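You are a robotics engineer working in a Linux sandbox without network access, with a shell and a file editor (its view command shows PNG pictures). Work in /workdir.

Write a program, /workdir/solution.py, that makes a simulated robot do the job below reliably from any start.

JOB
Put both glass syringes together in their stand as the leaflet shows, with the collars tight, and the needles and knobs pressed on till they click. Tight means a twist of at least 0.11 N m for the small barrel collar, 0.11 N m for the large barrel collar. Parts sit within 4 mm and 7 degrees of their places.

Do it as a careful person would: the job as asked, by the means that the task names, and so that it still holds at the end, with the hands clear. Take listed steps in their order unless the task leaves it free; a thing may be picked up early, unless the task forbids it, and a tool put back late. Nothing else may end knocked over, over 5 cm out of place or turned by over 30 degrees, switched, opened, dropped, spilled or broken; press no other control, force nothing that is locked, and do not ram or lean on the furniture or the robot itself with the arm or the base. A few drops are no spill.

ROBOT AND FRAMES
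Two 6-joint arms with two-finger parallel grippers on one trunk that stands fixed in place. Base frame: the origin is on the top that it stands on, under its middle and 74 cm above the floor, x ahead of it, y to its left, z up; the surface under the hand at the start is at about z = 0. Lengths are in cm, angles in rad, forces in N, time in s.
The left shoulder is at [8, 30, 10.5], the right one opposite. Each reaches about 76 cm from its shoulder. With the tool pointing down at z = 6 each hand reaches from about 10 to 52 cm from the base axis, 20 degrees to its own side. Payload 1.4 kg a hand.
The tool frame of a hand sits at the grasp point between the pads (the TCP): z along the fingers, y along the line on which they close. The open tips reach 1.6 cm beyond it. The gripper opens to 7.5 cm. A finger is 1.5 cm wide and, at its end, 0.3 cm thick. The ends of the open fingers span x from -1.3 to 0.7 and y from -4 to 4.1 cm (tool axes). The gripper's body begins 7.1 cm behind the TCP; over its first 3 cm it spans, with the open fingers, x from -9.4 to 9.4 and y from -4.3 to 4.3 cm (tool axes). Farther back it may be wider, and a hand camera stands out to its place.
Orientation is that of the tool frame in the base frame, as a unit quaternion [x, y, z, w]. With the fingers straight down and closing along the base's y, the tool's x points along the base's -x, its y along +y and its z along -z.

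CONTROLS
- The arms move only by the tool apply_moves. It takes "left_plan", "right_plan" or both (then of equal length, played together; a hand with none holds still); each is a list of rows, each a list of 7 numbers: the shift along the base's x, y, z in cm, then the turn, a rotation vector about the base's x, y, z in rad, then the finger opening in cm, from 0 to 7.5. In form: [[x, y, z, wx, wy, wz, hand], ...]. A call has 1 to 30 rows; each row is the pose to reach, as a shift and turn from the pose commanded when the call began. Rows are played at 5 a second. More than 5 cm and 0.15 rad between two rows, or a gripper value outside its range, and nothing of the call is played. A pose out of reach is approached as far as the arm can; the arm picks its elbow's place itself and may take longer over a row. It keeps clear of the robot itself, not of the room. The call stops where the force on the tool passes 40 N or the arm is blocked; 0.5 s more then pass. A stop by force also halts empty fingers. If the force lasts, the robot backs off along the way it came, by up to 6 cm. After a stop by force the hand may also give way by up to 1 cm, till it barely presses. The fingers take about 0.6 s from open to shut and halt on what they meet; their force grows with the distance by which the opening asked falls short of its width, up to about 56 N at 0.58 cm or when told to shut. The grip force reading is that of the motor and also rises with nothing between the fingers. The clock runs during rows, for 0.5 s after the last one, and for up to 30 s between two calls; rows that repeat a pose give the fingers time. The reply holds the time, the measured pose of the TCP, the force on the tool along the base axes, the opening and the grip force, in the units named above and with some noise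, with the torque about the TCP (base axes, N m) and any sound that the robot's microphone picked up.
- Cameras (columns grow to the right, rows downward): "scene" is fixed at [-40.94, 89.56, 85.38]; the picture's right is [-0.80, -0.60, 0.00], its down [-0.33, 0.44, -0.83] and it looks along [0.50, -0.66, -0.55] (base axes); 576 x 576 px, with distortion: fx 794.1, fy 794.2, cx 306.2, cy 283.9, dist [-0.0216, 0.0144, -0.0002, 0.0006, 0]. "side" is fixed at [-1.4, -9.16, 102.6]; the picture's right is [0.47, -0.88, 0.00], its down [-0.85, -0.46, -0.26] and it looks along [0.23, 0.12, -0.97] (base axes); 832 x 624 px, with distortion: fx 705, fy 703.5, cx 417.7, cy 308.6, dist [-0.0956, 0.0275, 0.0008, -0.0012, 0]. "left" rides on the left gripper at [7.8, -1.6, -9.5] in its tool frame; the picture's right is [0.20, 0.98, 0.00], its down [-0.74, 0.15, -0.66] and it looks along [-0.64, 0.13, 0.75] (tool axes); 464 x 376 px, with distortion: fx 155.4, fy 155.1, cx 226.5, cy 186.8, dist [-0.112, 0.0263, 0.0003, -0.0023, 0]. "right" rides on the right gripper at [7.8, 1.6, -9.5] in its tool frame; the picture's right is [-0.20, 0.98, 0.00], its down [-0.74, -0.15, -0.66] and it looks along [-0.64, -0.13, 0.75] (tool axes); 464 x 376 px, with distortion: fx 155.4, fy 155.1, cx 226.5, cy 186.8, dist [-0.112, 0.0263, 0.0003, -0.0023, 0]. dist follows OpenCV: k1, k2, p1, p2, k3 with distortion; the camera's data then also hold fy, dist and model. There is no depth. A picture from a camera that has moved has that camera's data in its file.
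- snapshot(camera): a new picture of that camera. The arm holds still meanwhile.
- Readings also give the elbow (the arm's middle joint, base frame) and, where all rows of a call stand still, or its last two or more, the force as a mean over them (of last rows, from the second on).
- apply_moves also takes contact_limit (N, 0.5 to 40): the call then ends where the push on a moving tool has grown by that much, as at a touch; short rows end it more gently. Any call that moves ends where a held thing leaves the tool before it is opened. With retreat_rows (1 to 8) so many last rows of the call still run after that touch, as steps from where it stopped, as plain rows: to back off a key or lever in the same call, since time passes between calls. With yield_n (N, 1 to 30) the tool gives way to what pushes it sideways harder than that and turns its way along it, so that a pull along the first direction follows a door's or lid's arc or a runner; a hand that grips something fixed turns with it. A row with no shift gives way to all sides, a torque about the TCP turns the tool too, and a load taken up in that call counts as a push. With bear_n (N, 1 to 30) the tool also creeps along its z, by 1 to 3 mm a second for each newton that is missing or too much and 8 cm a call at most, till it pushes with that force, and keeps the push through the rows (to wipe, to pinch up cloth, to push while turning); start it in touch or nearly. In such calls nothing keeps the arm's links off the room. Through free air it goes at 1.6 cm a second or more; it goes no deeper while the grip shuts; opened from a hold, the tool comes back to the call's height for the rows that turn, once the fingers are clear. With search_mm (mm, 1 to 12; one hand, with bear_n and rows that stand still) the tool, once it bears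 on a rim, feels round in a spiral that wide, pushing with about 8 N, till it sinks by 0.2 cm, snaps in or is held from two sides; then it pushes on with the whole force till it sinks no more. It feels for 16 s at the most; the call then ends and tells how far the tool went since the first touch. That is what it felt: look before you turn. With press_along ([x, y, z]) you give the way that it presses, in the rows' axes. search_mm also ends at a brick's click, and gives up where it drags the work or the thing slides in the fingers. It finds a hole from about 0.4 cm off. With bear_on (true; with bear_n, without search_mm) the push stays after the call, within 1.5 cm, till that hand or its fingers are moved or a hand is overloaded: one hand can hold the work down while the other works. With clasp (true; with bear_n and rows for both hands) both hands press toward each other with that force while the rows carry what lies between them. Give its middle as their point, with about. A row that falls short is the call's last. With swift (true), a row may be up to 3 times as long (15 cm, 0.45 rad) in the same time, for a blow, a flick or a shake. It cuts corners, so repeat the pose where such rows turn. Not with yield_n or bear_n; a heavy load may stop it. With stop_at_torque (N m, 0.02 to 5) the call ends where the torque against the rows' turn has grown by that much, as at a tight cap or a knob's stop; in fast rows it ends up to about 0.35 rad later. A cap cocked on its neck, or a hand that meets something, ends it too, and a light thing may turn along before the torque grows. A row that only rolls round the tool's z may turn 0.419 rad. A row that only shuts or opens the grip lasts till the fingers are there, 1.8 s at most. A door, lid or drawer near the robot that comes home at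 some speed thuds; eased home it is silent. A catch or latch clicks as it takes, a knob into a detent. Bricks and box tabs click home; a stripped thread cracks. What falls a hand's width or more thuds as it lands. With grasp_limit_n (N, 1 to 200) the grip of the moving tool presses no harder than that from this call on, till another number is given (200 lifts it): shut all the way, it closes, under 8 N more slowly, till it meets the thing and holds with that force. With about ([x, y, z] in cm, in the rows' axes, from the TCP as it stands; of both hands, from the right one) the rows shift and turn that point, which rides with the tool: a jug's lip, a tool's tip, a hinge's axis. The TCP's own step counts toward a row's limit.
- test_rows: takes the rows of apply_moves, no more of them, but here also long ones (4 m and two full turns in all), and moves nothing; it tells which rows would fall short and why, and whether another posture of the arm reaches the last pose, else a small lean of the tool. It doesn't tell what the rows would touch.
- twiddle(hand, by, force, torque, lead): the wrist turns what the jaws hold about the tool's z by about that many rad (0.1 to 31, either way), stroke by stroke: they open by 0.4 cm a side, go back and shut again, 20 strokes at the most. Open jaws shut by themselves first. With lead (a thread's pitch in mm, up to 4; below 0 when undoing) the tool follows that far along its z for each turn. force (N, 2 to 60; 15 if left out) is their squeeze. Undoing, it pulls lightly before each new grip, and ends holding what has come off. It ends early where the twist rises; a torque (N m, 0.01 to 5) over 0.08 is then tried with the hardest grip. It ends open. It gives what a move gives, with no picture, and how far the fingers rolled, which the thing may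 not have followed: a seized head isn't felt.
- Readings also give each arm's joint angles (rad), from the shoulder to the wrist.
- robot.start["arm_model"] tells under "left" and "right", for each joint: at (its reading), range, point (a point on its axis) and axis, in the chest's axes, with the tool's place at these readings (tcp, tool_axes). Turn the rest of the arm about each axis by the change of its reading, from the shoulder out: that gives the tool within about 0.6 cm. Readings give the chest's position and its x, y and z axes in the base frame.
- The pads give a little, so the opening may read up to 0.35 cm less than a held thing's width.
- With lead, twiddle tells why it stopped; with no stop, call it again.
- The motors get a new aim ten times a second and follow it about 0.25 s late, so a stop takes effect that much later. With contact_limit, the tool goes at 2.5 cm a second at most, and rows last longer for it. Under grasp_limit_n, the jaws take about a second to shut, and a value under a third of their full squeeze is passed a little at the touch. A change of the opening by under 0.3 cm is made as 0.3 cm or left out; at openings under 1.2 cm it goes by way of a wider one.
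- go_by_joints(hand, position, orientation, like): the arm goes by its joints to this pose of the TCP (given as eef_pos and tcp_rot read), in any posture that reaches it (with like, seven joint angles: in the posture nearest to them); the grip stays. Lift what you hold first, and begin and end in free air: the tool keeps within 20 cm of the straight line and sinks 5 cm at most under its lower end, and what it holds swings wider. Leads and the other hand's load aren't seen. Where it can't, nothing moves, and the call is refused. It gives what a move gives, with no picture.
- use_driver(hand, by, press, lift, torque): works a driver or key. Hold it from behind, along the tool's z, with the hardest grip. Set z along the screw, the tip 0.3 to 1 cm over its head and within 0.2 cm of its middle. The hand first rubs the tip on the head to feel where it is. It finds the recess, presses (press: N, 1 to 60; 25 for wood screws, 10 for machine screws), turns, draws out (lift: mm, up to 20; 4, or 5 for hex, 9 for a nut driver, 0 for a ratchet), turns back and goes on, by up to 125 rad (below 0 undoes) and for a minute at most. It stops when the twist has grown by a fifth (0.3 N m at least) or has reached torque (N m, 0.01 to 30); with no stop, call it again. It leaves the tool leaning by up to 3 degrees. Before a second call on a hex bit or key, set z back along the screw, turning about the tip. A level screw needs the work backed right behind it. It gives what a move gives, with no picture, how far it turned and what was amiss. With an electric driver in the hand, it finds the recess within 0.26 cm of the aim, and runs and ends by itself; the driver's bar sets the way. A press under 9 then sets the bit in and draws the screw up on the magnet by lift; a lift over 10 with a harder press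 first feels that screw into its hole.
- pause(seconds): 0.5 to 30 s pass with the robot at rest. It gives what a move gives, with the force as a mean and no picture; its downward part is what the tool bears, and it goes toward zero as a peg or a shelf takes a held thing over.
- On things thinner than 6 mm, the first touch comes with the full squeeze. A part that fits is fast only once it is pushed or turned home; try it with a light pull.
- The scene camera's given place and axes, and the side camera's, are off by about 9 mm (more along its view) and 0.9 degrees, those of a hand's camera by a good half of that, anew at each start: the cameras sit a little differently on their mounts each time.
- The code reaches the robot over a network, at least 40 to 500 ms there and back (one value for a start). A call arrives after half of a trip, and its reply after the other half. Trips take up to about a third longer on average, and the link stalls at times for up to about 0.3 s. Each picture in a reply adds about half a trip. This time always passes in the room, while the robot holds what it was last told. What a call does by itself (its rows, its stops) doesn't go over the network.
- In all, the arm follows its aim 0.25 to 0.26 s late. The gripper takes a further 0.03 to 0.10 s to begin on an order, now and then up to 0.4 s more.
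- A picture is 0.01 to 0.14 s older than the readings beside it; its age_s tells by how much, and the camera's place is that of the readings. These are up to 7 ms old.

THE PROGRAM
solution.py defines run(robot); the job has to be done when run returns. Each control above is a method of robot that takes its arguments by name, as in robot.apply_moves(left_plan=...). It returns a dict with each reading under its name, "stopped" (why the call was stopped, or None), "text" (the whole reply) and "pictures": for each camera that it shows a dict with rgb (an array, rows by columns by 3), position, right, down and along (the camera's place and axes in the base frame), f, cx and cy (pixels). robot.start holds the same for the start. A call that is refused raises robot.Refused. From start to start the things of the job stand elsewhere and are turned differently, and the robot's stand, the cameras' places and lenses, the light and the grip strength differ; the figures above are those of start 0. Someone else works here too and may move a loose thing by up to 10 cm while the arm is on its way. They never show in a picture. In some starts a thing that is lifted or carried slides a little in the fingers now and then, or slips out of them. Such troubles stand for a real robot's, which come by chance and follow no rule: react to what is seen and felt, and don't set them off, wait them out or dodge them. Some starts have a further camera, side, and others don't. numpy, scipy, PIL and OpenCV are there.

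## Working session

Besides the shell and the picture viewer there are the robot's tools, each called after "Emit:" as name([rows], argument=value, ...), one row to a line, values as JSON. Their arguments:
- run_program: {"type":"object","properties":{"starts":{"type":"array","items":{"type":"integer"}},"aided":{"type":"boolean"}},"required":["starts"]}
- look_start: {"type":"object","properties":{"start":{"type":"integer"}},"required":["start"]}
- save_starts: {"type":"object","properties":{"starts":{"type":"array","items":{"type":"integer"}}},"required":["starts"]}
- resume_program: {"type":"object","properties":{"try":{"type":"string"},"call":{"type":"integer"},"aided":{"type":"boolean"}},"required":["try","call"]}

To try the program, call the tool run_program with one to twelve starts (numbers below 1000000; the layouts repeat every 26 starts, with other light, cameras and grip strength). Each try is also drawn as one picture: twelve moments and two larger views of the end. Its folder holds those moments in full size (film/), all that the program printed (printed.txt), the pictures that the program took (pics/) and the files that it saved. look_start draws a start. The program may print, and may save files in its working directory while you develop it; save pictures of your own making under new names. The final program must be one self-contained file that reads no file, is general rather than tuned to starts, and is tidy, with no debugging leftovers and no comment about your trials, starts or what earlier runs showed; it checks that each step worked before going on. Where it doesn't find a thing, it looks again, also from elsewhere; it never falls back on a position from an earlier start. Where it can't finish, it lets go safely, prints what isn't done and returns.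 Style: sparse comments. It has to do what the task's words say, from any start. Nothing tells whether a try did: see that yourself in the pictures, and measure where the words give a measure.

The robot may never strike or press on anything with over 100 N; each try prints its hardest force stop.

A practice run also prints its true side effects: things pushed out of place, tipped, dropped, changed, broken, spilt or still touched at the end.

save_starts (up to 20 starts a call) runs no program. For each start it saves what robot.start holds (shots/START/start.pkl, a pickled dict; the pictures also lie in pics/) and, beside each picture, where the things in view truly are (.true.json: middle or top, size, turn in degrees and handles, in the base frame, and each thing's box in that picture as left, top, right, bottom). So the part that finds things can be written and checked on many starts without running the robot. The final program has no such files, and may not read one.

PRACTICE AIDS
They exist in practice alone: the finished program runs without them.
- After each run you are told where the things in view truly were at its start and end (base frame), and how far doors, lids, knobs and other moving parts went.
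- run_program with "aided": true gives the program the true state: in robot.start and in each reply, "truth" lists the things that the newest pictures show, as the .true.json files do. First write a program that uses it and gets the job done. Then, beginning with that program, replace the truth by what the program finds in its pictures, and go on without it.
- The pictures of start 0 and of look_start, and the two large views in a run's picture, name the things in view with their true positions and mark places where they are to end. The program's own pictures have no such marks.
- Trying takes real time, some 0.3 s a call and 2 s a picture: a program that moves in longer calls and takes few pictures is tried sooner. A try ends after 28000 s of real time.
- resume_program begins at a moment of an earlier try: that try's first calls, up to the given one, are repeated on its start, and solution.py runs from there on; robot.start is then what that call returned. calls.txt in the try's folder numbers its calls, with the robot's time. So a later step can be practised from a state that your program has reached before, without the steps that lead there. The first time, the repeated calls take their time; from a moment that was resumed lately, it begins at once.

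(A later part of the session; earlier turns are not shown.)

```bash
cd /workdir && cat src/e_wfit.py src/e_xmap.py src/f_rig.py
```

```text
# ---------------------------------------------------------------- fitting the belief to pictures

FINGER_EDGES = np.array([(-.582, 0, 1.306, -4.273, .02, -3.697), (.756, 1.941, -4.339, .77, .76, -1.552),
                         (.87, .482, -.596, .801, .191, 1.202)]).reshape(-1, 2, 3)
NEAR_FINGER_EDGES = np.array([(.715, 2.282, -6.792, .782, 2.206, -5.197), (.684, -2.41, -6.433, .668, -3.201, -6.445),
                              (.45, .119, 1.592, .048, .091, 1.59)]).reshape(-1, 2, 3)
WRIST_EDGES = np.array([(-3.192, 2.596, -10.066, -3.017, 2.528, -8.862), (-3.98, -2.784, -8.782, -3.861, -2.792, -9.934),
                        (.005, -.439, -7.112, -.092, -2.767, -7.073)]).reshape(-1, 2, 3)


def hand_edges(hand, width):
    """Points and tangents of the hand's silhouette in its own camera, in tool axes."""
    out = [0, width / 2, 0]
    near = np.vstack([(FINGER_EDGES + out)[[width > 3, True, True]], (NEAR_FINGER_EDGES + out)[[True, width > 3, width > 3]],
                      WRIST_EDGES[[True, True, width > 6]]])
    far = (FINGER_EDGES + out)[[width > 6, width > 3, width > 6], ::-1] * [1, -1, 1]
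    ends = (np.vstack([near, far]) * [1, SIDE[hand], 1])[:, ::SIDE[hand]]
    P = [np.linspace(a, b, max(3, int(3 * norm(b - a)))) for a, b in ends]
    return np.vstack(P), np.repeat(unit(ends[:, 1] - ends[:, 0]), [len(p) for p in P], 0)


def assign(places, strength, expected, spread):
    """Where each edge is taken to be, and how surely."""
    w = strength * np.exp(-.5 * ((places - expected[:, None]) / np.reshape(spread, (-1, 1))) ** 2)
    return (w * places).sum(1) / (w.sum(1) + 1e-9), w.sum(1) / (w.sum(1) + .15)


def fit_edges(belief, K, noise, sample):
    """Updates the belief by edges and returns how unlikely the change was. K gives the shifts and turns of bodies
    against the camera, noise what it leaves out; sample gives the edges' Jacobian in those terms and a search."""
    x0, C = belief.x.copy(), K @ belief.P @ K.T + np.diag(noise ** 2)
    z, g = np.zeros(len(K)), np.zeros(len(K))
    for share in (1, .5, .2):
        J, search = sample()
        if not len(J):
            return 0.0
        doubt = np.minimum(np.sqrt(((J @ C) * J).sum(1)), 6)
        places, strength = search(math.ceil(3 + 2 * share * doubt.max()))
        places = places + (J @ (K @ (belief.x - x0)))[:, None]
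        for k in (1, .85, .7, .55, .45, .35):
            spread = .6 + share * k * doubt
            y, w = assign(places, strength, J @ z, spread)
            w = w / (2 * spread ** 2)
            H = J.T @ (J * w[:, None])
            M = np.linalg.inv(np.eye(len(K)) + H @ C)
            g = M @ (J.T @ (w * y))
            z = C @ g
        belief.x = x0 + belief.P @ K.T @ g
    gain = belief.P @ K.T
    belief.P = belief.P - gain @ M @ H @ gain.T
    belief.P = (belief.P + belief.P.T) / 2
    return g @ z / 2


def fit_hand(view):
    """Finds how the camera sits on the hand."""
    arm = view.arm
    P, T = hand_edges(arm.hand, view.width)
    tcp = arm.pose(view.links)[0]

    def sample():
        view.place()
        p, R = arm.pose(view.links)
        uv, normals, J = view.edges(P @ R.T + p, T @ R.T, p)
        return J, lambda reach: view.peaks(uv, normals, reach, rising=True)

    fit_edges(arm.belief, arm.jacobian(tcp, view.links, view.play) - view.jacobian(tcp), np.repeat([.02, .001], 3), sample)


def match_views(views, belief):
    """Finds the arms' errors from features that several pictures share."""
    features, pairs = [view.features() for view in views], []
    for i, j in itertools.combinations(range(len(views)), 2):
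        alike = features[i][1] @ features[j][1].T
        mate, top = alike.argmax(1), np.sort(alike, 1)[:, -2:]
        sure = (alike.argmax(0)[mate] == np.arange(len(mate))) & (1 - top[:, 1] < .6 * (1 - top[:, 0]))
        pairs += [(i, j, *features[i][0][k], *features[j][0][mate[k]]) for k in np.flatnonzero(sure)]
    if len(pairs) < 20:
        return
    pairs = np.array(pairs)
    i, j = pairs[:, :2].astype(int).T
    crowd = np.bincount(i * len(views) + j)[i * len(views) + j]
    x0, P0 = belief.save()
    for spread in vec(5, 4, 3, 2, 1.5, 1, .7, .5, .4, .3, .3) * DEG:
        for view in views:
            view.place()
        eyes, axes = np.array([v.eye for v in views]), np.array([v.axes for v in views])
        K = np.array([v.jacobian(v.eye) for v in views])
        a, b = (axes[i] @ pairs[:, 2:5, None])[..., 0], (axes[j] @ pairs[:, 5:, None])[..., 0]
        base, n = eyes[j] - eyes[i], np.cross(a, b)
        scale = np.hypot(norm(np.cross(base, a)), norm(np.cross(base, b))) / math.sqrt(2) + 1e-6
        miss = (base * n).sum(1) / scale
        J = (np.einsum('na,nab->nb', np.c_[-n, np.cross(a, np.cross(b, base))], K[i])
             + np.einsum('na,nab->nb', np.c_[n, np.cross(b, np.cross(base, a))], K[j])) / scale[:, None]
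        w = 1 / (1 + (miss / spread) ** 2 / 2) ** 2 / spread ** 2 / (3 + crowd / 15)
        belief.P = np.linalg.solve(np.eye(len(x0)) + P0 @ J.T @ (J * w[:, None]), P0)
        belief.x = x0 + belief.P @ J.T @ (w * (J @ (belief.x - x0) - miss))
    for view in views:
        view.place()


# ---------------------------------------------------------------- finding things on the table

CELL = .25
GRID = np.dstack(np.meshgrid(np.arange(-4, 82, CELL), np.arange(-86, 64, CELL), indexing='ij'))
HOLDS = {'barrel block': ('barrel', .4, 1), 'plunger block': ('plunger', .6, 1), 'needle block': ('needle', .6, .6)}


def grid_at(z):
    return np.dstack([GRID, np.full(GRID.shape[:2], z)]).astype(np.float32)


def table_map(views, heights, known=()):
    """What the views agree to show at these heights, known things aside: not the table, something dark, and how well."""
    total = np.zeros(GRID.shape[:2] + (3,), np.float32)
    for view in views:
        view.place()
        colours = view.colours.copy()
        for thing in known:
            p, R = thing.frame()
            for solid in thing.opaque:
                X = (outline([solid], (view.eye - p) @ R, .5)[0] @ R.T + p - view.eye) @ view.axes
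                X = X[X[:, 2] > .35 * norm(X)]
                if len(X):
                    cv2.fillConvexPoly(colours, cv2.convexHull(view.pixels(X).round().astype(np.int32)), (0, 0, 0))
        layers = []
        for z in heights:
            seen, uv = view.sees(grid_at(z))
            layers.append(seen[..., None] * cv2.remap(colours, uv.astype(np.float32), None, cv2.INTER_LINEAR))
        far = norm(grid_at(0) - view.eye)
        total += (np.minimum(1, (30 / far) ** 2) * np.clip(4 * view.eye[2] / far - .9, 0, 1))[..., None] * np.min(layers, 0)
    return total[..., 0] / (total[..., 2] + .005), total[..., 1] / (total[..., 2] + .005), total[..., 2]


def find_table(scene, views):
    """The walls stand at the table's right and far edges."""
    solid, _, weight = table_map(views, [0])
    free = cv2.morphologyEx(((solid < .4) & (weight > .03)).astype(np.uint8), cv2.MORPH_OPEN, np.ones((7, 7)))
    _, labels, stats, _ = cv2.connectedComponentsWithStats(free)
    if len(stats) < 2:
        raise Trouble('the table is not seen')
    x, y = GRID[labels == 1 + stats[1:, cv2.CC_STAT_AREA].argmax()].T
    scene.wall, scene.left, scene.back = np.percentile(y, 1), np.percentile(y, 99.8), np.percentile(x, 99)


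def footprint_scores(within, around, hx, hy, r, yaws, rim):
    """The mean of one map within a footprint less that of the other round it: best score and yaw for each cell."""
    n = int((math.hypot(hx, hy) + r + rim) / CELL) + 2
    P = np.dstack(np.meshgrid(*[np.arange(-n, n + 1) * CELL] * 2, [0], indexing='ij'))
    best, turn = np.full(within.shape, -9.0), np.zeros(within.shape)
    for yaw in yaws:
        gap = solid_gaps(P, np.array([[0, 0, -99, 99, hx, hy, r, yaw]]))[..., 0]
        inside, outside = (gap < -.1) * np.where(gap > -rim, 1, .4), (gap > .2) & (gap < rim)
        score = (cv2.filter2D(within.astype(np.float32), -1, inside / inside.sum())
                 - cv2.filter2D(around.astype(np.float32), -1, outside / outside.sum()))
        best, turn = np.maximum(best, score), np.where(score > best, yaw, turn)
    return best, turn


def candidates(scene, thing, views, count):
    """Likely places of a thing that stands on the table: score, foot and yaw."""
    _, _, _, top, hx, hy, r, _ = thing.opaque[0]
    others = [t for t in scene.known() if isinstance(t.root, Thing) and t.root is not thing]
    heights = [0] if thing.kind == 'leaflet' else [top - .3] if r else [.2, top]
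    solid, dark, weight = table_map(views, heights, [t for t in others if t.kind != 'leaflet'])
    black = thing.kind == 'knob' or thing.name == 'needle block'
    evidence = np.minimum(1, (solid + dark) * .62) ** 2 * np.minimum(1, .3 + 3 * dark) if black else np.maximum(solid - .6 * dark, 0) ** 3
    feet = np.vstack([ROBOT_FEET] + [t.upright()[:1] for t in others if t.parent is None])
    taken = solid_gaps(grid_at(.9), feet).min(-1) < .2
    taken |= (GRID[..., 1] < scene.wall) | (GRID[..., 1] > scene.left) | (GRID[..., 0] > scene.back)
    unknown = taken | (weight < .02)
    yaws = np.arange(-135, -44, 2) if thing.kind == 'leaflet' else np.arange(0, 180, 180 if r else 3)
    score, turn = footprint_scores(np.where(taken, 0, np.where(unknown, .3, evidence)), np.where(unknown, .3, evidence),
                                   hx, hy, r, yaws * DEG, 2.5 if thing.kind == 'leaflet' else 1.3)
    places = []
    for _ in range(count):
        i = np.unravel_index(score.argmax(), score.shape)
        places.append((score[i], np.r_[GRID[i], 0], turn[i]))
        score[norm(GRID - GRID[i]) < (2.2 if r else 6)] = -9
    return places


def fill(scene, block):
    """Believes a block's parts to stand in it."""
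    kind, z, share = HOLDS[block.name]
    for size in SIZES:
        scene[size + ' ' + kind].seat(block, z, SLOT[size] * share, spread_of(.04, .02, 1), 2)


def fit_stored(scene, views, things):
    """Fits things to earlier views; returns the mean support."""
    support = [np.zeros(1)]
    for view in views:
        scene.belief.fade(view.arm.jitter, 0, JITTER)
        scene.fit(view, things)
        support += scene.support(view, things)
        scene.belief.fade(view.arm.jitter, 0, JITTER)
    return np.concatenate(support).mean()


def find(scene, thing, views):
    """Tries the likely places of a thing against the views' edges and keeps the best, if it is good."""
    belief, trials = scene.belief, []
    first, last_yaw = thing.name in HOLDS and not thing.ever_found, thing.yaw
    places = candidates(scene, thing, views, 4)
    saved = belief.save()
    for score, foot, yaw in places:
        if score < max(.18, places[0][0] - .35):
            continue
        yaw += math.pi * (abs(wrap(yaw - last_yaw)) > math.pi / 2)
        belief.restore(saved)
        thing.put(None, foot, rot(2, yaw), spread_of(.6, 0, 0, 2.5 * thing.oblong))
        shown = [len(scene.edges(view, [thing])[0][0]) for view in views]
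        best = [views[i] for i in np.argsort(shown)[::-1][:5] if shown[i] > 6]
        support = fit_stored(scene, best, [thing])
        trials.append((support + .3 * score, support, belief.save(), thing.turn))
        note('   try', thing.name, thing.point(0), score, support, len(best))
    belief.restore(saved)
    thing.found = bool(trials) and max(t[1] for t in trials) > .5
    if thing.found:
        _, _, state, thing.turn = max(trials, key=lambda t: t[0])
        belief.restore(state)
        thing.ever_found = True
        if first:
            fill(scene, thing)
    return thing.found


def turn_round(scene, thing):
    """Swaps the ends of a block or the stand."""
    thing.turn = thing.turn @ rot(2, math.pi)


def ends_evidence(scene, thing, view):
    """How much better the view fits the small and large ends as believed than swapped."""
    family, saved, scores = scene.family(thing), scene.belief.save(), []
    for _ in range(2):
        scene.belief.fade(view.arm.jitter, 0, JITTER)
        thing.wander(.2)
        scene.fit(view, family)
        scores.append((np.concatenate(scene.support(view, family)) - .5).sum())
        scene.belief.restore(saved)
        turn_round(scene, thing)
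    return scores[0] - scores[1]


# ---------------------------------------------------------------- moving and looking

def row_between(a, b):
    return np.r_[b[0] - a[0], log_rot(b[1] @ a[1].T)]


class Rig:
    def __init__(self, robot):
        self.robot, self.belief = robot, Belief()
        self.arms = {hand: Arm(hand, self.belief, robot.start) for hand in SIDE}
        self.scene = Scene(self.belief, min(self.arms['right'].pose()[0][1] - 9, -42))
        self.sounds, self.watchers = [], []
        self.random = np.random.default_rng(0)

    def play(self, arm, rows, **options):
        """Plays rows of shift and turn; returns why they were stopped, if they were."""
        before = forward(arm.hand, arm.motors)
        plan = [[*map(float, row), float(arm.opening)] for row in rows]
        try:
            reply = self.robot.apply_moves(**{arm.hand + '_plan': plan}, **options)
        except self.robot.Refused as refusal:
            raise Trouble('a move was refused: %s' % refusal)
        for each in self.arms.values():
            each.read(reply)
        if reply.get('heard'):
            self.sounds.append(str(reply['heard']))
        stopped = reply.get('stopped') or ('out of reach' if 'out of reach' in reply['text'] else None)
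        arm.push = np.zeros(6) if stopped else arm.push + rows[-1] - row_between(before, forward(arm.hand, arm.motors))
        if arm.held and ('left the tool' in (stopped or '') or arm.width < arm.grip_width - .3):
            raise Dropped('the %s left the fingers' % self.lose(arm).name)
        return stopped

    def lose(self, arm):
        """A part that falls while it is still in its hole is back at home; any other has to be looked for."""
        part, home = arm.held, arm.held.home
        foot = part.point(-self.scene.overhang(part))
        arm.held, arm.load = None, NO_LOAD
        if home and norm((foot - home.point(0, part.home_x))[:2]) < 1.5 and foot[2] < home.height + 3:
            part.seat(home, part.home_z, part.home_x, spread_of(.1, .1, 3), 1)
        else:
            part.put(None, foot * [1, 1, 0], np.eye(3), np.zeros(6))
            part.found, part.ever_found = False, True
        return part

    def grip(self, arm, opening, force=200):
        arm.opening = opening
        self.play(arm, np.zeros((1, 6)), grasp_limit_n=force)

    def follow(self, arm, links, pace, **options):
        """Goes through link angles from where the arm is, by at most pace cm a row."""
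        motors = arm.to_motors(links)
        motors[-1] = arm.to_motors(links[-1], arm.play_at(motors[-1, 0]))
        motors = np.vstack([arm.motors, motors])
        p, R = forward(arm.hand, motors)
        turn = np.maximum(norm(log_rot(R[1:] @ np.swapaxes(R[:-1], 1, 2))), .8 * abs(np.diff(motors, axis=0)).max(1))
        s = np.r_[0, np.cumsum(np.maximum(norm(np.diff(p, axis=0)) / pace, turn / min(.125, .06 * pace)) + 1e-6)]
        n = math.ceil(s[-1]) + (s[-1] > 2)
        steps = np.minimum(1, .5 * np.minimum(np.arange(n) + 1, n - np.arange(n)))
        marks = np.cumsum(steps) / steps.sum() * s[-1]
        p, R = forward(arm.hand, np.array([np.interp(marks, s, angle) for angle in motors.T]).T)
        poses = list(zip(p, R)) + [(p[-1], R[-1])]
        origin = forward(arm.hand, arm.motors)
        for i in range(0, len(poses), 30):
            chunk = poses[i:i + 30]
            stopped = self.play(arm, [row_between(origin, pose) for pose in chunk], **options)
            if stopped:
                return stopped
            origin = chunk[-1]
        return None

    def line(self, arm, p, R=None, pace=1.5, within=None):
        """Straight move through free air, repeated until the TCP is within so many cm."""
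        R = arm.pose()[1] if R is None else R
        for _ in range(7 if within else 1):
            p0, R0 = arm.pose()
            t = np.linspace(0, 1, 2 + int(norm(p - p0) + 20 * norm(log_rot(R @ R0.T))))[1:, None]
            links = arm.reach(p0 + t * (p - p0), Rotation.from_rotvec(t * log_rot(R @ R0.T)).as_matrix() @ R0)
            if arm.leeway(links).min() < -.03:
                raise Trouble('a straight move is out of reach')
            stopped = self.follow(arm, links, pace)
            if stopped:
                raise Trouble(stopped)
            if within and norm(arm.pose()[0] - p) < within:
                break
        if norm(arm.pose()[0] - p) > 1.2:
            raise Trouble('the %s hand fell short' % arm.hand)

    def nudge(self, arm, p, R, more=np.zeros(6)):
        """One short move by what the TCP lacks of the pose, and more."""
        row = row_between(forward(arm.hand, arm.motors), arm.aimed(p, R)) + more
        n = math.ceil(max(norm(row[:3]) / .8, norm(row[3:]) / .05, .1))
        stopped = self.play(arm, np.linspace(0, 1, n + 1)[1:, None] * row)
        if stopped:
            raise Trouble(stopped)

    def space(self, arm, soft=(), without=(), alone=False):
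        other = None if alone else self.arms[OTHER[arm.hand]].spheres()
        return Space(arm, self.scene.solids(without), other, soft)

    def vias(self, arm, ends, n):
        p, R = arm.pose(np.array(ends))
        near = [arm.reach(p + rise * UP - back * R[..., 2] * [1, 1, 0], R) for rise in (0, 3, 7, 12) for back in (0, 6, 14)][1:]
        u = self.random.uniform
        turn, r = -SIDE[arm.hand] * u(-.6, 1.7, n), u(18, 46, n)
        high = pivot(arm.hand) + np.c_[r * np.cos(turn), r * np.sin(turn), u(8, 28, n)]
        return np.vstack(near + [arm.reach(high, aim(turn + u(-.7, .7, n), u(.3, 1.3, n)))])

    def travel(self, arm, goal, room=2.5, may_ask=True):
        """Planned move to the link angles goal; the other hand makes way if it has to."""
        other = self.arms[OTHER[arm.hand]]
        if arm.leeway(goal) < 0:
            raise Trouble('a pose is out of the %s hand\'s reach' % arm.hand)
        if may_ask:
            self.make_way(arm, goal[None])
        for n, share in ((90, 1), (260, .6)):
            way = self.space(arm).route(arm.links, goal, self.vias(arm, (arm.links, goal), n), room * share)
            if way:
                break
            if may_ask and not other.held:
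                self.park(other)
        else:
            arm.shunned.append(goal)
            raise Trouble('no clear way for the %s hand' % arm.hand)
        links = np.vstack([np.linspace(a, b, 3 + int(abs(b - a).max() / .03))[1:] for a, b in zip(way, way[1:])])
        stopped = self.follow(arm, links, 2.6 if arm.held else 3.6)
        if stopped or norm(arm.pose()[0] - arm.pose(goal)[0]) > 2:
            arm.shunned.append(goal)
            raise Trouble('the %s hand was held up: %s' % (arm.hand, stopped))

    def make_way(self, arm, links):
        other = self.arms[OTHER[arm.hand]]
        if not other.held and mutual_gap(arm.spheres(links), other.spheres()).min() < 3:
            self.park(other)

    def park(self, arm):
        """Raises the hand over its own side of the table."""
        turn, r, z = np.array(list(itertools.product(SIDE[arm.hand] * vec(.6, .3, 0, -.2), (24, 29), (25, 29)))).T
        links = arm.reach(pivot(arm.hand) * [1, 1, 0] + np.c_[r * np.cos(turn), r * np.sin(turn), z], aim(turn, 45 * DEG))
        best = links[np.argmax(np.minimum(self.space(arm).gap(links), 4) + SIDE[arm.hand] * turn - .01 * r)]
        if abs(best - arm.links).max() > .1:
            self.travel(arm, best, may_ask=False)

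    def unfold(self):
        """Leans both arms back from where they start, clear of whatever stands on the table."""
        for arm in self.arms.values():
            self.follow(arm, arm.links - np.linspace(.1, 1, 10)[:, None] * vec(0, .45, 0, 0, 0, 0), 3)
            self.park(arm)
```

```bash
cd /workdir && cat src/g_eyes.py src/i_job.py dev/hook.py
```

```text
# ---------------------------------------------------------------- looking

ON_TABLE = ('stand', 'plunger block', 'barrel block', 'needle block', 'large collar', 'small collar', 'small knob', 'large knob')


class Eyes(Rig):
    def __init__(self, robot):
        super().__init__(robot)
        self.first = {hand: View(robot.start['pictures'][hand], arm, self.arms[OTHER[hand]]) for hand, arm in self.arms.items()}

    def snapshot(self, arm):
        return View(self.robot.snapshot(camera=arm.hand)['pictures'][arm.hand], arm, self.arms[OTHER[arm.hand]])

    def lookout(self, arm, wanted, earlier):
        """Link angles whose picture adds most to what the earlier views show of the table."""
        u, n = self.random.uniform, 1500
        turn, r = -SIDE[arm.hand] * u(-.9, 1.6, n), u(20, 46, n)
        links = arm.reach(pivot(arm.hand) * [1, 1, 0] + np.c_[r * np.cos(turn), r * np.sin(turn), u(15, 24, n)],
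                          aim(turn + u(-1.3, 1.3, n), u(8, 30, n) * DEG))
        links = links[arm.leeway(links) > .06][:400]
        links = links[self.space(arm).gap(links) > 3]
        if not len(links):
            raise Trouble('no free place to look from')

        def worth(view):
            return view.sees(TABLE_CELLS, 12)[0] * np.minimum(1, (33 / norm(TABLE_CELLS - view.eye)) ** 2)

        shown = [(worth(view), unit(TABLE_CELLS - view.eye)) for view in earlier]
        wanted = wanted * np.exp(-sum(w for w, _ in shown))
        probe, gains = copy.copy(self.first[arm.hand]), []
        probe.depth = np.where(probe.depth > 0, 1e3, 0)
        for q in links:
            probe.eye, probe.axes = arm.lens(q)
            new, rays = worth(probe), unit(TABLE_CELLS - probe.eye)
            for w, old in shown:
                new *= 1 - .8 * w * np.exp(-(norm(rays - old) / .4) ** 2)
            gains.append(wanted @ (1 - np.exp(-new)) * math.exp(-.15 * arm.dislike(q)))
        return links[np.argmax(gains)]

    def sweep(self, arm, views, openings, wanted=np.ones(len(TABLE_CELLS))):
        for opening in openings:
            try:
                self.grip(arm, opening, 10)
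                self.travel(arm, self.lookout(arm, wanted, views))
                views.append(self.snapshot(arm))
            except Trouble as trouble:
                note('skipped a view:', trouble)

    def survey(self):
        """Looks over the table with both hands, learns the arms' errors and finds every thing."""
        scene, views = self.scene, []
        self.unfold()
        level = list(self.first.values())
        for arm in self.arms.values():
            level.append(self.snapshot(arm))
            self.sweep(arm, views, (7.5, 4, 7.5, 2, 0, 7.5))
            self.park(arm)
        views += level
        for view in views:
            fit_hand(view)
        match_views(views, self.belief)
        for view in views:
            view.mask_robot()
        find_table(scene, views)
        _, foot, yaw = candidates(scene, scene['leaflet'], views, 1)[0]
        scene['leaflet'].put(None, foot, rot(2, yaw), np.zeros(6))
        for name in ON_TABLE:
            find(scene, scene[name], views)
        self.find_missing()
        for name in ('barrel block', 'plunger block', 'stand'):
            self.tell_ends(scene[name], views)

    def find_missing(self):
        """Looks for whatever is not where it was believed: first near there, then all over the table."""
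        for turn in range(4):
            missing = [self.scene[name] for name in ON_TABLE if not self.scene[name].found]
            if not missing:
                return
            note('looking for', [t.name for t in missing])
            views, wanted = [], np.ones(len(TABLE_CELLS))
            if turn < 2 and missing[0].ever_found:
                wanted = np.exp(-(norm(TABLE_CELLS - missing[0].point(0)) / 13) ** 2)
            for arm in self.arms.values():
                if not arm.held:
                    self.sweep(arm, views, (7.5,) * (2 if wanted.min() < 1 else 5), wanted)
                    self.park(arm)
            for thing in missing:
                find(self.scene, thing, views)
        raise Trouble('cannot find the ' + missing[0].name)

    def tell_ends(self, thing, views):
        """Settles which end of a block or the stand is the large one, looking closer until it is plain."""
        evidence, sides = sum(ends_evidence(self.scene, thing, view) for view in views), []
        for turn in range(7):
            note('ends of', thing.name, evidence)
            if evidence < 0:
                turn_round(self.scene, thing)
                evidence = -evidence
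            if evidence > 18:
                break
            try:
                end = thing.point(thing.height, SLOT[SIZES[turn % 2]])
                view, = self.observe([self.face(end[None], self.arms.values(), sides, steep=True)], thing)
                sides.append(thing.point(0) - view.eye)
                evidence += ends_evidence(self.scene, thing, view)
            except Trouble as trouble:
                note('no look:', trouble)
            self.find_missing()

    def viewpoint(self, arm, points, across, steep, keep_clear):
        """Score and link angles of the best place to see the points from, across the directions given."""
        target, u, n = points.mean(0), self.random.uniform, 4000
        heading, slope, far = u(-math.pi, math.pi, n), u(15, 50 if steep else 95, n) * DEG, u(12, 36, n)
        R = aim(heading + u(-.5, .5, n), slope - u(0, 30, n) * DEG)
        links = arm.reach(target - far[:, None] * aim(heading, slope)[..., 2] - R @ arm.lens_place, R)
        links = np.vstack([arm.links, links[arm.leeway(links) > .08]])
        p, R = arm.pose(links)
        rays = target - p - R @ arm.lens_place
        score = -.13 * norm(rays) - arm.dislike(links) * .6 - .004 * norm((links - arm.links) * JOINT_COST)
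        for side in across:
            score += 3 / len(across) * np.minimum(abs(np.cross(unit(rays), unit(side * [1, 1, 0]))[:, 2]), .8)
        score[0] += .3
        space, probe, best = self.space(arm), copy.copy(self.first[arm.hand]), (-99, None)
        other = self.arms[OTHER[arm.hand]].spheres(load=NO_LOAD)
        for i in np.argsort(-score):
            if score[i] < best[0]:
                break
            probe.eye, probe.axes = arm.lens(links[i])
            near = points + 1.7 * unit((probe.eye - points) * [1, 1, 0]) + .1 * UP
            if (not probe.at(probe.depth, probe.project(points)).all() or norm(probe.project(points) - probe.centre).max() > 150
                    or segment_gap(other, np.tile(probe.eye, (len(near), 1)), near).min() < .15):
                continue
            gap = space.gap(links[i:i + 1])[0]
            if keep_clear is not None:
                gap = min(gap, mutual_gap(arm.spheres(links[i]), keep_clear) - 1)
            if gap > 1.8 and not self.scene.hides(near, probe.eye).any():
                squeeze = space.gap(np.linspace(arm.links, links[i], 9)[3:]).min()
                fair = score[i] - .3 * max(4 - gap, 0) - .4 * np.clip(2 - squeeze, 0, 4)
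                best = max(best, (fair, links[i]), key=lambda option: option[0])
        return best

    def face(self, points, arms, across=(), steep=False, keep_clear=None):
        """Brings a free hand's camera to where it shows the points; returns that hand."""
        for _ in range(3):
            options = [(*self.viewpoint(arm, points, across, steep, keep_clear), arm) for arm in arms if not arm.held]
            _, links, arm = max(options, key=lambda option: option[0], default=(0, None, None))
            try:
                if links is not None and abs(links - arm.links).max() > .01:
                    self.travel(arm, links, may_ask=False)
            except Trouble as trouble:
                note('no view from there:', trouble)
                continue
            if links is not None:
                return arm
        raise Trouble('no free place to look from')

    def observe(self, arms, *needed):
        """Fits the belief to new pictures of these hands, and makes sure that they show the needed things."""
        views = [self.snapshot(arm) for arm in arms]
        self.fit_standing(views)
        for arm in self.arms.values():
            if arm.held:
                self.fit_held(views, arm)
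            self.weigh(arm)
        for thing in needed:
            if thing.known and self.shown(views, thing, 10) < .28:
                thing.root.found = False
            if not thing.known:
                raise Trouble('the %s is not where it was' % thing.name)
        return views

    def shown(self, views, thing, enough):
        """How well the nearby views show a thing where it is believed; 1 if they show too little of it to tell."""
        near = [view for view in views if norm(thing.point(0) - view.eye) < 42]
        support = np.concatenate([np.zeros(0)] + [self.scene.support(view, [thing], lengthwise=False)[0] for view in near])
        return support.mean() if len(support) > enough else 1

    def fit_standing(self, views):
        """A thing on the table that the views do not show near its place counts as missing."""
        things = [t for t in self.scene.known() if t.kind != 'leaflet' and isinstance(t.root, Thing)]
        roots, astray = [t for t in things if t.parent is None], []
        saved = self.belief.save()
        for turn in range(3):
            self.belief.restore(saved)
            for thing in roots:
                thing.wander(.8 if thing in astray else .04)
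            for view in views:
                self.scene.fit(view, [t for t in things if t.known])
            astray = [t for t in roots if t.found and self.shown(views, t, 40 if t.oblong else 14) < .38]
            if not astray:
                return
            for thing in astray:
                note('astray:', thing.name, turn)
                thing.found = turn == 0

    def fit_held(self, views, arm):
        """The held part may have slid or swung between the fingers: keeps the account that fits best."""
        part, saved, trials = arm.held, self.belief.save(), []
        family, grip = self.scene.family(part), (arm.pose()[0] - part.point(0)) @ part.frame()[1][:, 2]
        for slide in (None, 0, -.6, -1.2, -1.8, .5):
            self.belief.restore(saved)
            if slide is not None:
                part.shift(slide)
                part.loosen(vec(.2, .02, .3, .3 * DEG, 4 * DEG, 0), grip - slide)
            cost = sum(self.scene.fit(view, family) for view in views) + 4 * (slide is not None)
            gain = sum((np.concatenate(self.scene.support(view, family)) - .5).sum() for view in views)
            trials.append((gain - cost, self.belief.save()))
        note('   held', [t[0] for t in trials])
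        self.belief.restore(max(trials, key=lambda trial: trial[0])[1])

    def weigh(self, arm):
        """Notes the room that the held part takes, in tool axes."""
        arm.load = NO_LOAD
        if arm.held:
            p, R = arm.pose()
            S = np.vstack([t.spheres() for t in self.scene.family(arm.held)])
            arm.load = np.c_[(S[:, :3] - p) @ R, S[:, 3]]


# ---------------------------------------------------------------- the job

class Job(Wrists):
    def parts(self, size):
        return [self.scene[size + ' ' + kind] for kind in ('barrel', 'needle', 'plunger', 'collar', 'knob')]

    def sleeve(self, size, below=0.0):
        stand = self.scene['stand']
        return Station(stand.point(BARREL_SEAT, SLOT[size]), 5.4 + below + (below == 0) * .4, ['stand'], 0, below)

    def seat_barrel(self, size):
        barrel, needle = self.parts(size)[:2]
        arm, R = self.fetch(barrel, self.sleeve(size, NEEDLE_OUT * (needle.parent is barrel)))
        self.return_to(arm, R, self.scene['stand'], BARREL_SEAT, SLOT[size])
        self.observe([arm], barrel)

    def fit_needle(self, size):
        barrel, needle = self.parts(size)[:2]
        block = self.scene['needle block']
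        arm, R, _ = self.fetch(barrel, Station(needle.point(NEEDLE_OUT), 6, self.names(block), 27, NEEDLE_OUT),
                               self.sleeve(size, NEEDLE_OUT))
        gate = Gate(barrel, 0, needle, NEEDLE_LENGTH)
        self.present(arm, R, gate, 1)
        self.click_on(arm, R, gate, NEEDLE_LENGTH - NEEDLE_OUT)
        needle.seat(barrel, -NEEDLE_OUT, 0, spread_of(.03, .1, 1.5), NEEDLE_LENGTH)
        self.weigh(arm)
        self.jostle(block)
        self.raise_part(arm, 6, 4)
        self.observe(self.watchers)

    def fit_plunger(self, size):
        barrel, _, plunger = self.parts(size)[:3]
        full = barrel.height - PLUNGER_SEAT
        arm, R = self.fetch(plunger, Station(barrel.point(PLUNGER_SEAT), full + 2.2, self.names(barrel) + ['stand']))
        gate = Gate(plunger, 0, barrel, barrel.height)
        self.present(arm, R, gate, full)
        self.put_in(arm, R, gate, PLUNGER_SEAT)
        self.observe([arm], plunger)

    def place_collar(self, size):
        barrel, _, plunger, collar, _ = self.parts(size)
        rest = barrel.height - COLLAR_REST
        arm, R = self.fetch(collar, Station(barrel.point(rest), 6, self.names(barrel)))
        self.present(arm, R, Gate(collar, 0, plunger, plunger.height), 3.5)
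        self.enter(arm, R, Gate(collar, .9, plunger, plunger.height), .6)
        self.put_in(arm, R, Gate(collar, 0, barrel, barrel.height), rest)
        collar.screwed = 0
        self.observe([arm], collar)

    def tighten_collar(self, size):
        barrel, _, _, collar, _ = self.parts(size)
        self.screw(barrel, collar)

    def fit_knob(self, size):
        barrel, _, plunger, _, knob = self.parts(size)
        rest = plunger.height - KNOB_DEPTH
        arm, R = self.fetch(knob, Station(plunger.point(rest), 4, self.names(barrel), 27))
        gate = Gate(knob, 0, plunger, plunger.height)
        self.present(arm, R, gate, 1)
        self.click_on(arm, R, gate, KNOB_DEPTH)
        knob.seat(plunger, rest, 0, spread_of(.03, .15, 1.5), .5)
        self.jostle(barrel)
        self.let_go(arm, 3.5)
        self.observe([arm], knob)

    def open_steps(self):
        """What is still to do, in the leaflet's order."""
        steps = []
        for size in SIZES:
            barrel, needle, plunger, collar, knob = self.parts(size)
            seated = barrel.parent is self.scene['stand']
            steps += [(0, self.seat_barrel, size)] * (not seated and (needle.parent is barrel or barrel.home is not self.scene['stand']))
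            steps += [(1, self.fit_needle, size)] * (needle.parent is not barrel)
            steps += [(2, self.fit_plunger, size)] * (plunger.parent is not barrel)
            steps += [(3, self.place_collar, size)] * (collar.parent is not barrel)
            steps += [(4, self.tighten_collar, size)] * (not collar.fast)
            steps += [(5, self.fit_knob, size)] * (knob.parent is not plunger)
        return [(step, size) for _, step, size in sorted(steps, key=lambda step: step[0])]

    def recover(self):
        """Brings both hands clear, with whatever they still hold."""
        for arm in sorted(self.arms.values(), key=lambda arm: arm.pose()[1][2, 2]):
            self.withdraw(arm)

    def work(self):
        failures, troubled = collections.Counter(), False
        if not self.scene['leaflet'].found:
            self.survey()
            self.finished('survey')
        while self.open_steps():
            step, size = self.open_steps()[0]
            name = '%s (%s)' % (step.__name__.replace('_', ' '), size)
            try:
                if troubled:
                    troubled = False
                    self.recover()
                self.find_missing()
                step(size)
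                self.finished(name)
            except Trouble as trouble:
                print('%s: %s' % (name, trouble))
                failures[name] += 1
                troubled = True
                if failures[name] > 4:
                    raise

    def finished(self, name):
        pass


def run(robot):
    job = Job(robot)
    try:
        job.work()
    except Trouble as trouble:
        print('Not finished: %s' % trouble)


# ================================================================ development hooks
import sys, pickle, time, os, traceback
sys.path.insert(0, '/workdir/dev')
from base import guard
np.set_printoptions(precision=2, suppress=True, linewidth=250)
CFG = __CFG__
DEV = dict(calls=0, t=0, truth={}, log=open('log.txt', 'w', buffering=1), done=[])


def fmt(w):
    if isinstance(w, (float, np.floating)): return '%.2f' % w
    if isinstance(w, (list, tuple)): return '[' + ' '.join(map(fmt, w)) + ']'
    return str(w)


def note(*words):
    DEV['log'].write('[%d %.0fs] ' % (DEV['calls'], DEV['t']) + ' '.join(map(fmt, words)) + '\n')


_print = print
def print(*a):
    note('PRINT', *a); _print(*a)


class Proxy:
    def __init__(s, r): s.r, s.start, s.Refused = r, r.start, r.Refused
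    def __getattr__(s, name):
        def call(**k):
            rep = getattr(s.r, name)(**k)
            DEV['calls'] += 1; DEV['t'] = rep.get('t', DEV['t'])
            if rep.get('truth'): DEV['truth'] = rep['truth']
            if rep.get('stopped') or rep.get('heard'): note('   !!', rep.get('stopped'), rep.get('heard'))
            if 'would meet' in rep.get('text', '') or 'fell short' in rep.get('text', '') or 'out of reach' in rep.get('text', ''): note('   !! text', [l for l in rep['text'].split('\n') if 'reach' in l or 'short' in l])
            if DEV['calls'] > CFG.get('max_calls', 4000): raise SystemExit
            return rep
        return call


def true_of(thing):
    key = {'collar': thing.size + ' barrel collar', 'barrel': thing.size + ' syringe barrel', 'plunger': thing.size + ' syringe plunger', 'needle': 'syringe needle', 'knob': 'thumb knob'}.get(thing.kind, thing.name)
    T = [t for t in DEV['truth'] if key in t['name']]
    return min(T, key=lambda t: norm(vec(*t['centre']) - thing.point(thing.height / 2))) if T else None


def truly(collar):
    T = [true_of(t) for t in (collar.parent, collar)]
    return [T[0]['yaw'], T[1]['yaw'], T[1]['centre'][2]] if all(T) else ''


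def dump(job, f):
    r, job.robot = job.robot, None
    pickle.dump((job, DEV['calls']), open(f, 'wb')); job.robot = r


_observe, _fit_standing, _play = Eyes.observe, Eyes.fit_standing, Rig.play
def fit_standing(self, views):
    for v in views: v.smooth_ = v.__dict__.pop('smooth')
    keep = self.first; self.first = None
    r, self.robot = self.robot, None
    smooth = [v.__dict__.pop('smooth_') for v in views]
    pickle.dump((self, views, DEV['truth']), open('o%04d.pkl' % DEV['calls'], 'wb'))
    self.first, self.robot = keep, r
    for v, s in zip(views, smooth): v.smooth = s
    DEV['views'] = views
    return _fit_standing(self, views)
Eyes.fit_standing = fit_standing


def observe(self, arms, *needed):
    DEV['views'] = []
    try:
        return _observe(self, arms, *needed)
    finally:
        for k, view in enumerate(DEV['views']):
            things = [t for t in self.scene.known() if t.kind != 'leaflet']
            out = []
            for t, s in zip(things, self.scene.support(view, things)):
                if len(s) <= 8 or norm(t.point(0) - view.eye) > 28: continue
                key = true_of(t)
                out.append('%s%s %.2f/%d' % (t.name[0], t.kind[:3], s.mean(), len(s)) + (' %s' % (t.point(t.height / 2) - key['centre']).round(1) + ('t%d' % key['tilt'] if key['tilt'] % 180 else '') if key else ''))
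            note('   see', view.arm.hand, ' | '.join(out).replace('  ', ' ').replace('[ ', '['))
            im = cv2.resize((255 * (view.rgb[..., ::-1] / 255.) ** .8).astype(np.uint8), None, fx=3, fy=3, interpolation=cv2.INTER_CUBIC)
            for P, _ in self.scene.edges(view, things):
                for u in view.project(P): cv2.circle(im, tuple(np.round(((u + .5) * 3 - .5) * 8).astype(int).tolist()), 8, (0, 0, 255), -1, cv2.LINE_AA, 3)
            cv2.imwrite('o%04d%s.jpg' % (DEV['calls'], view.arm.hand[0]), im[::-1, ::-1])
Eyes.observe = observe


def play(self, arm, rows, **options):
    part = arm.held
    try:
        return _play(self, arm, rows, **options)
    finally:
        if part is not None and DEV['truth']:
            key = true_of(part)
            if key:
                d = vec(*key['centre']) - arm.pose()[0]
                last = DEV.get('inhand')
                if last and last[0] is part and last[2] == DEV['calls'] - 1 and (abs(d[2] - last[1][2]) > .3 or abs(key['tilt'] - last[3]) > 2) and np.abs(np.array(rows)[:, 3:]).max() < .1 or arm.held is None:
                    note('   SLIP?', part.name, 'rel', last and last[1], d, 'tilt', key['tilt'], 'centre', key['centre'], 'width', arm.width)
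                DEV['inhand'] = part, d, DEV['calls'], key['tilt']
Rig.play = play


def finished(self, name):
    DEV['done'].append(name); note('=== DONE', name)
    dump(self, 'ck%04d.pkl' % DEV['calls'])
    if CFG.get('until') == name: raise SystemExit
Job.finished = finished


def run(robot):
    guard(CFG.get('guard', 5000)); t0 = time.time()
    if __name__ not in sys.modules:
        import types; m = types.ModuleType(__name__); m.__dict__.update(globals()); sys.modules[__name__] = m
    if CFG.get('resume'):
        class U(pickle.Unpickler):
            def find_class(s, m, n): return globals()[n] if n in globals() and not m.startswith(('numpy', 'scipy', 'builtins', 'collections', 'copyreg')) else super().find_class(m, n)
        job, DEV['calls'] = U(open(CFG['resume'], 'rb')).load(); job.robot = Proxy(robot)
    else:
        job = Job(Proxy(robot))
    try:
        exec(CFG.get('do', 'job.work()'))
    except SystemExit: pass
    except Trouble as e: print('Not finished:', e)
    except Exception: print(traceback.format_exc()[-900:])
    print('done', len(DEV['done']), DEV['done'][-1:], 'calls', DEV['calls'], 'real %.0f' % (time.time() - t0))
```

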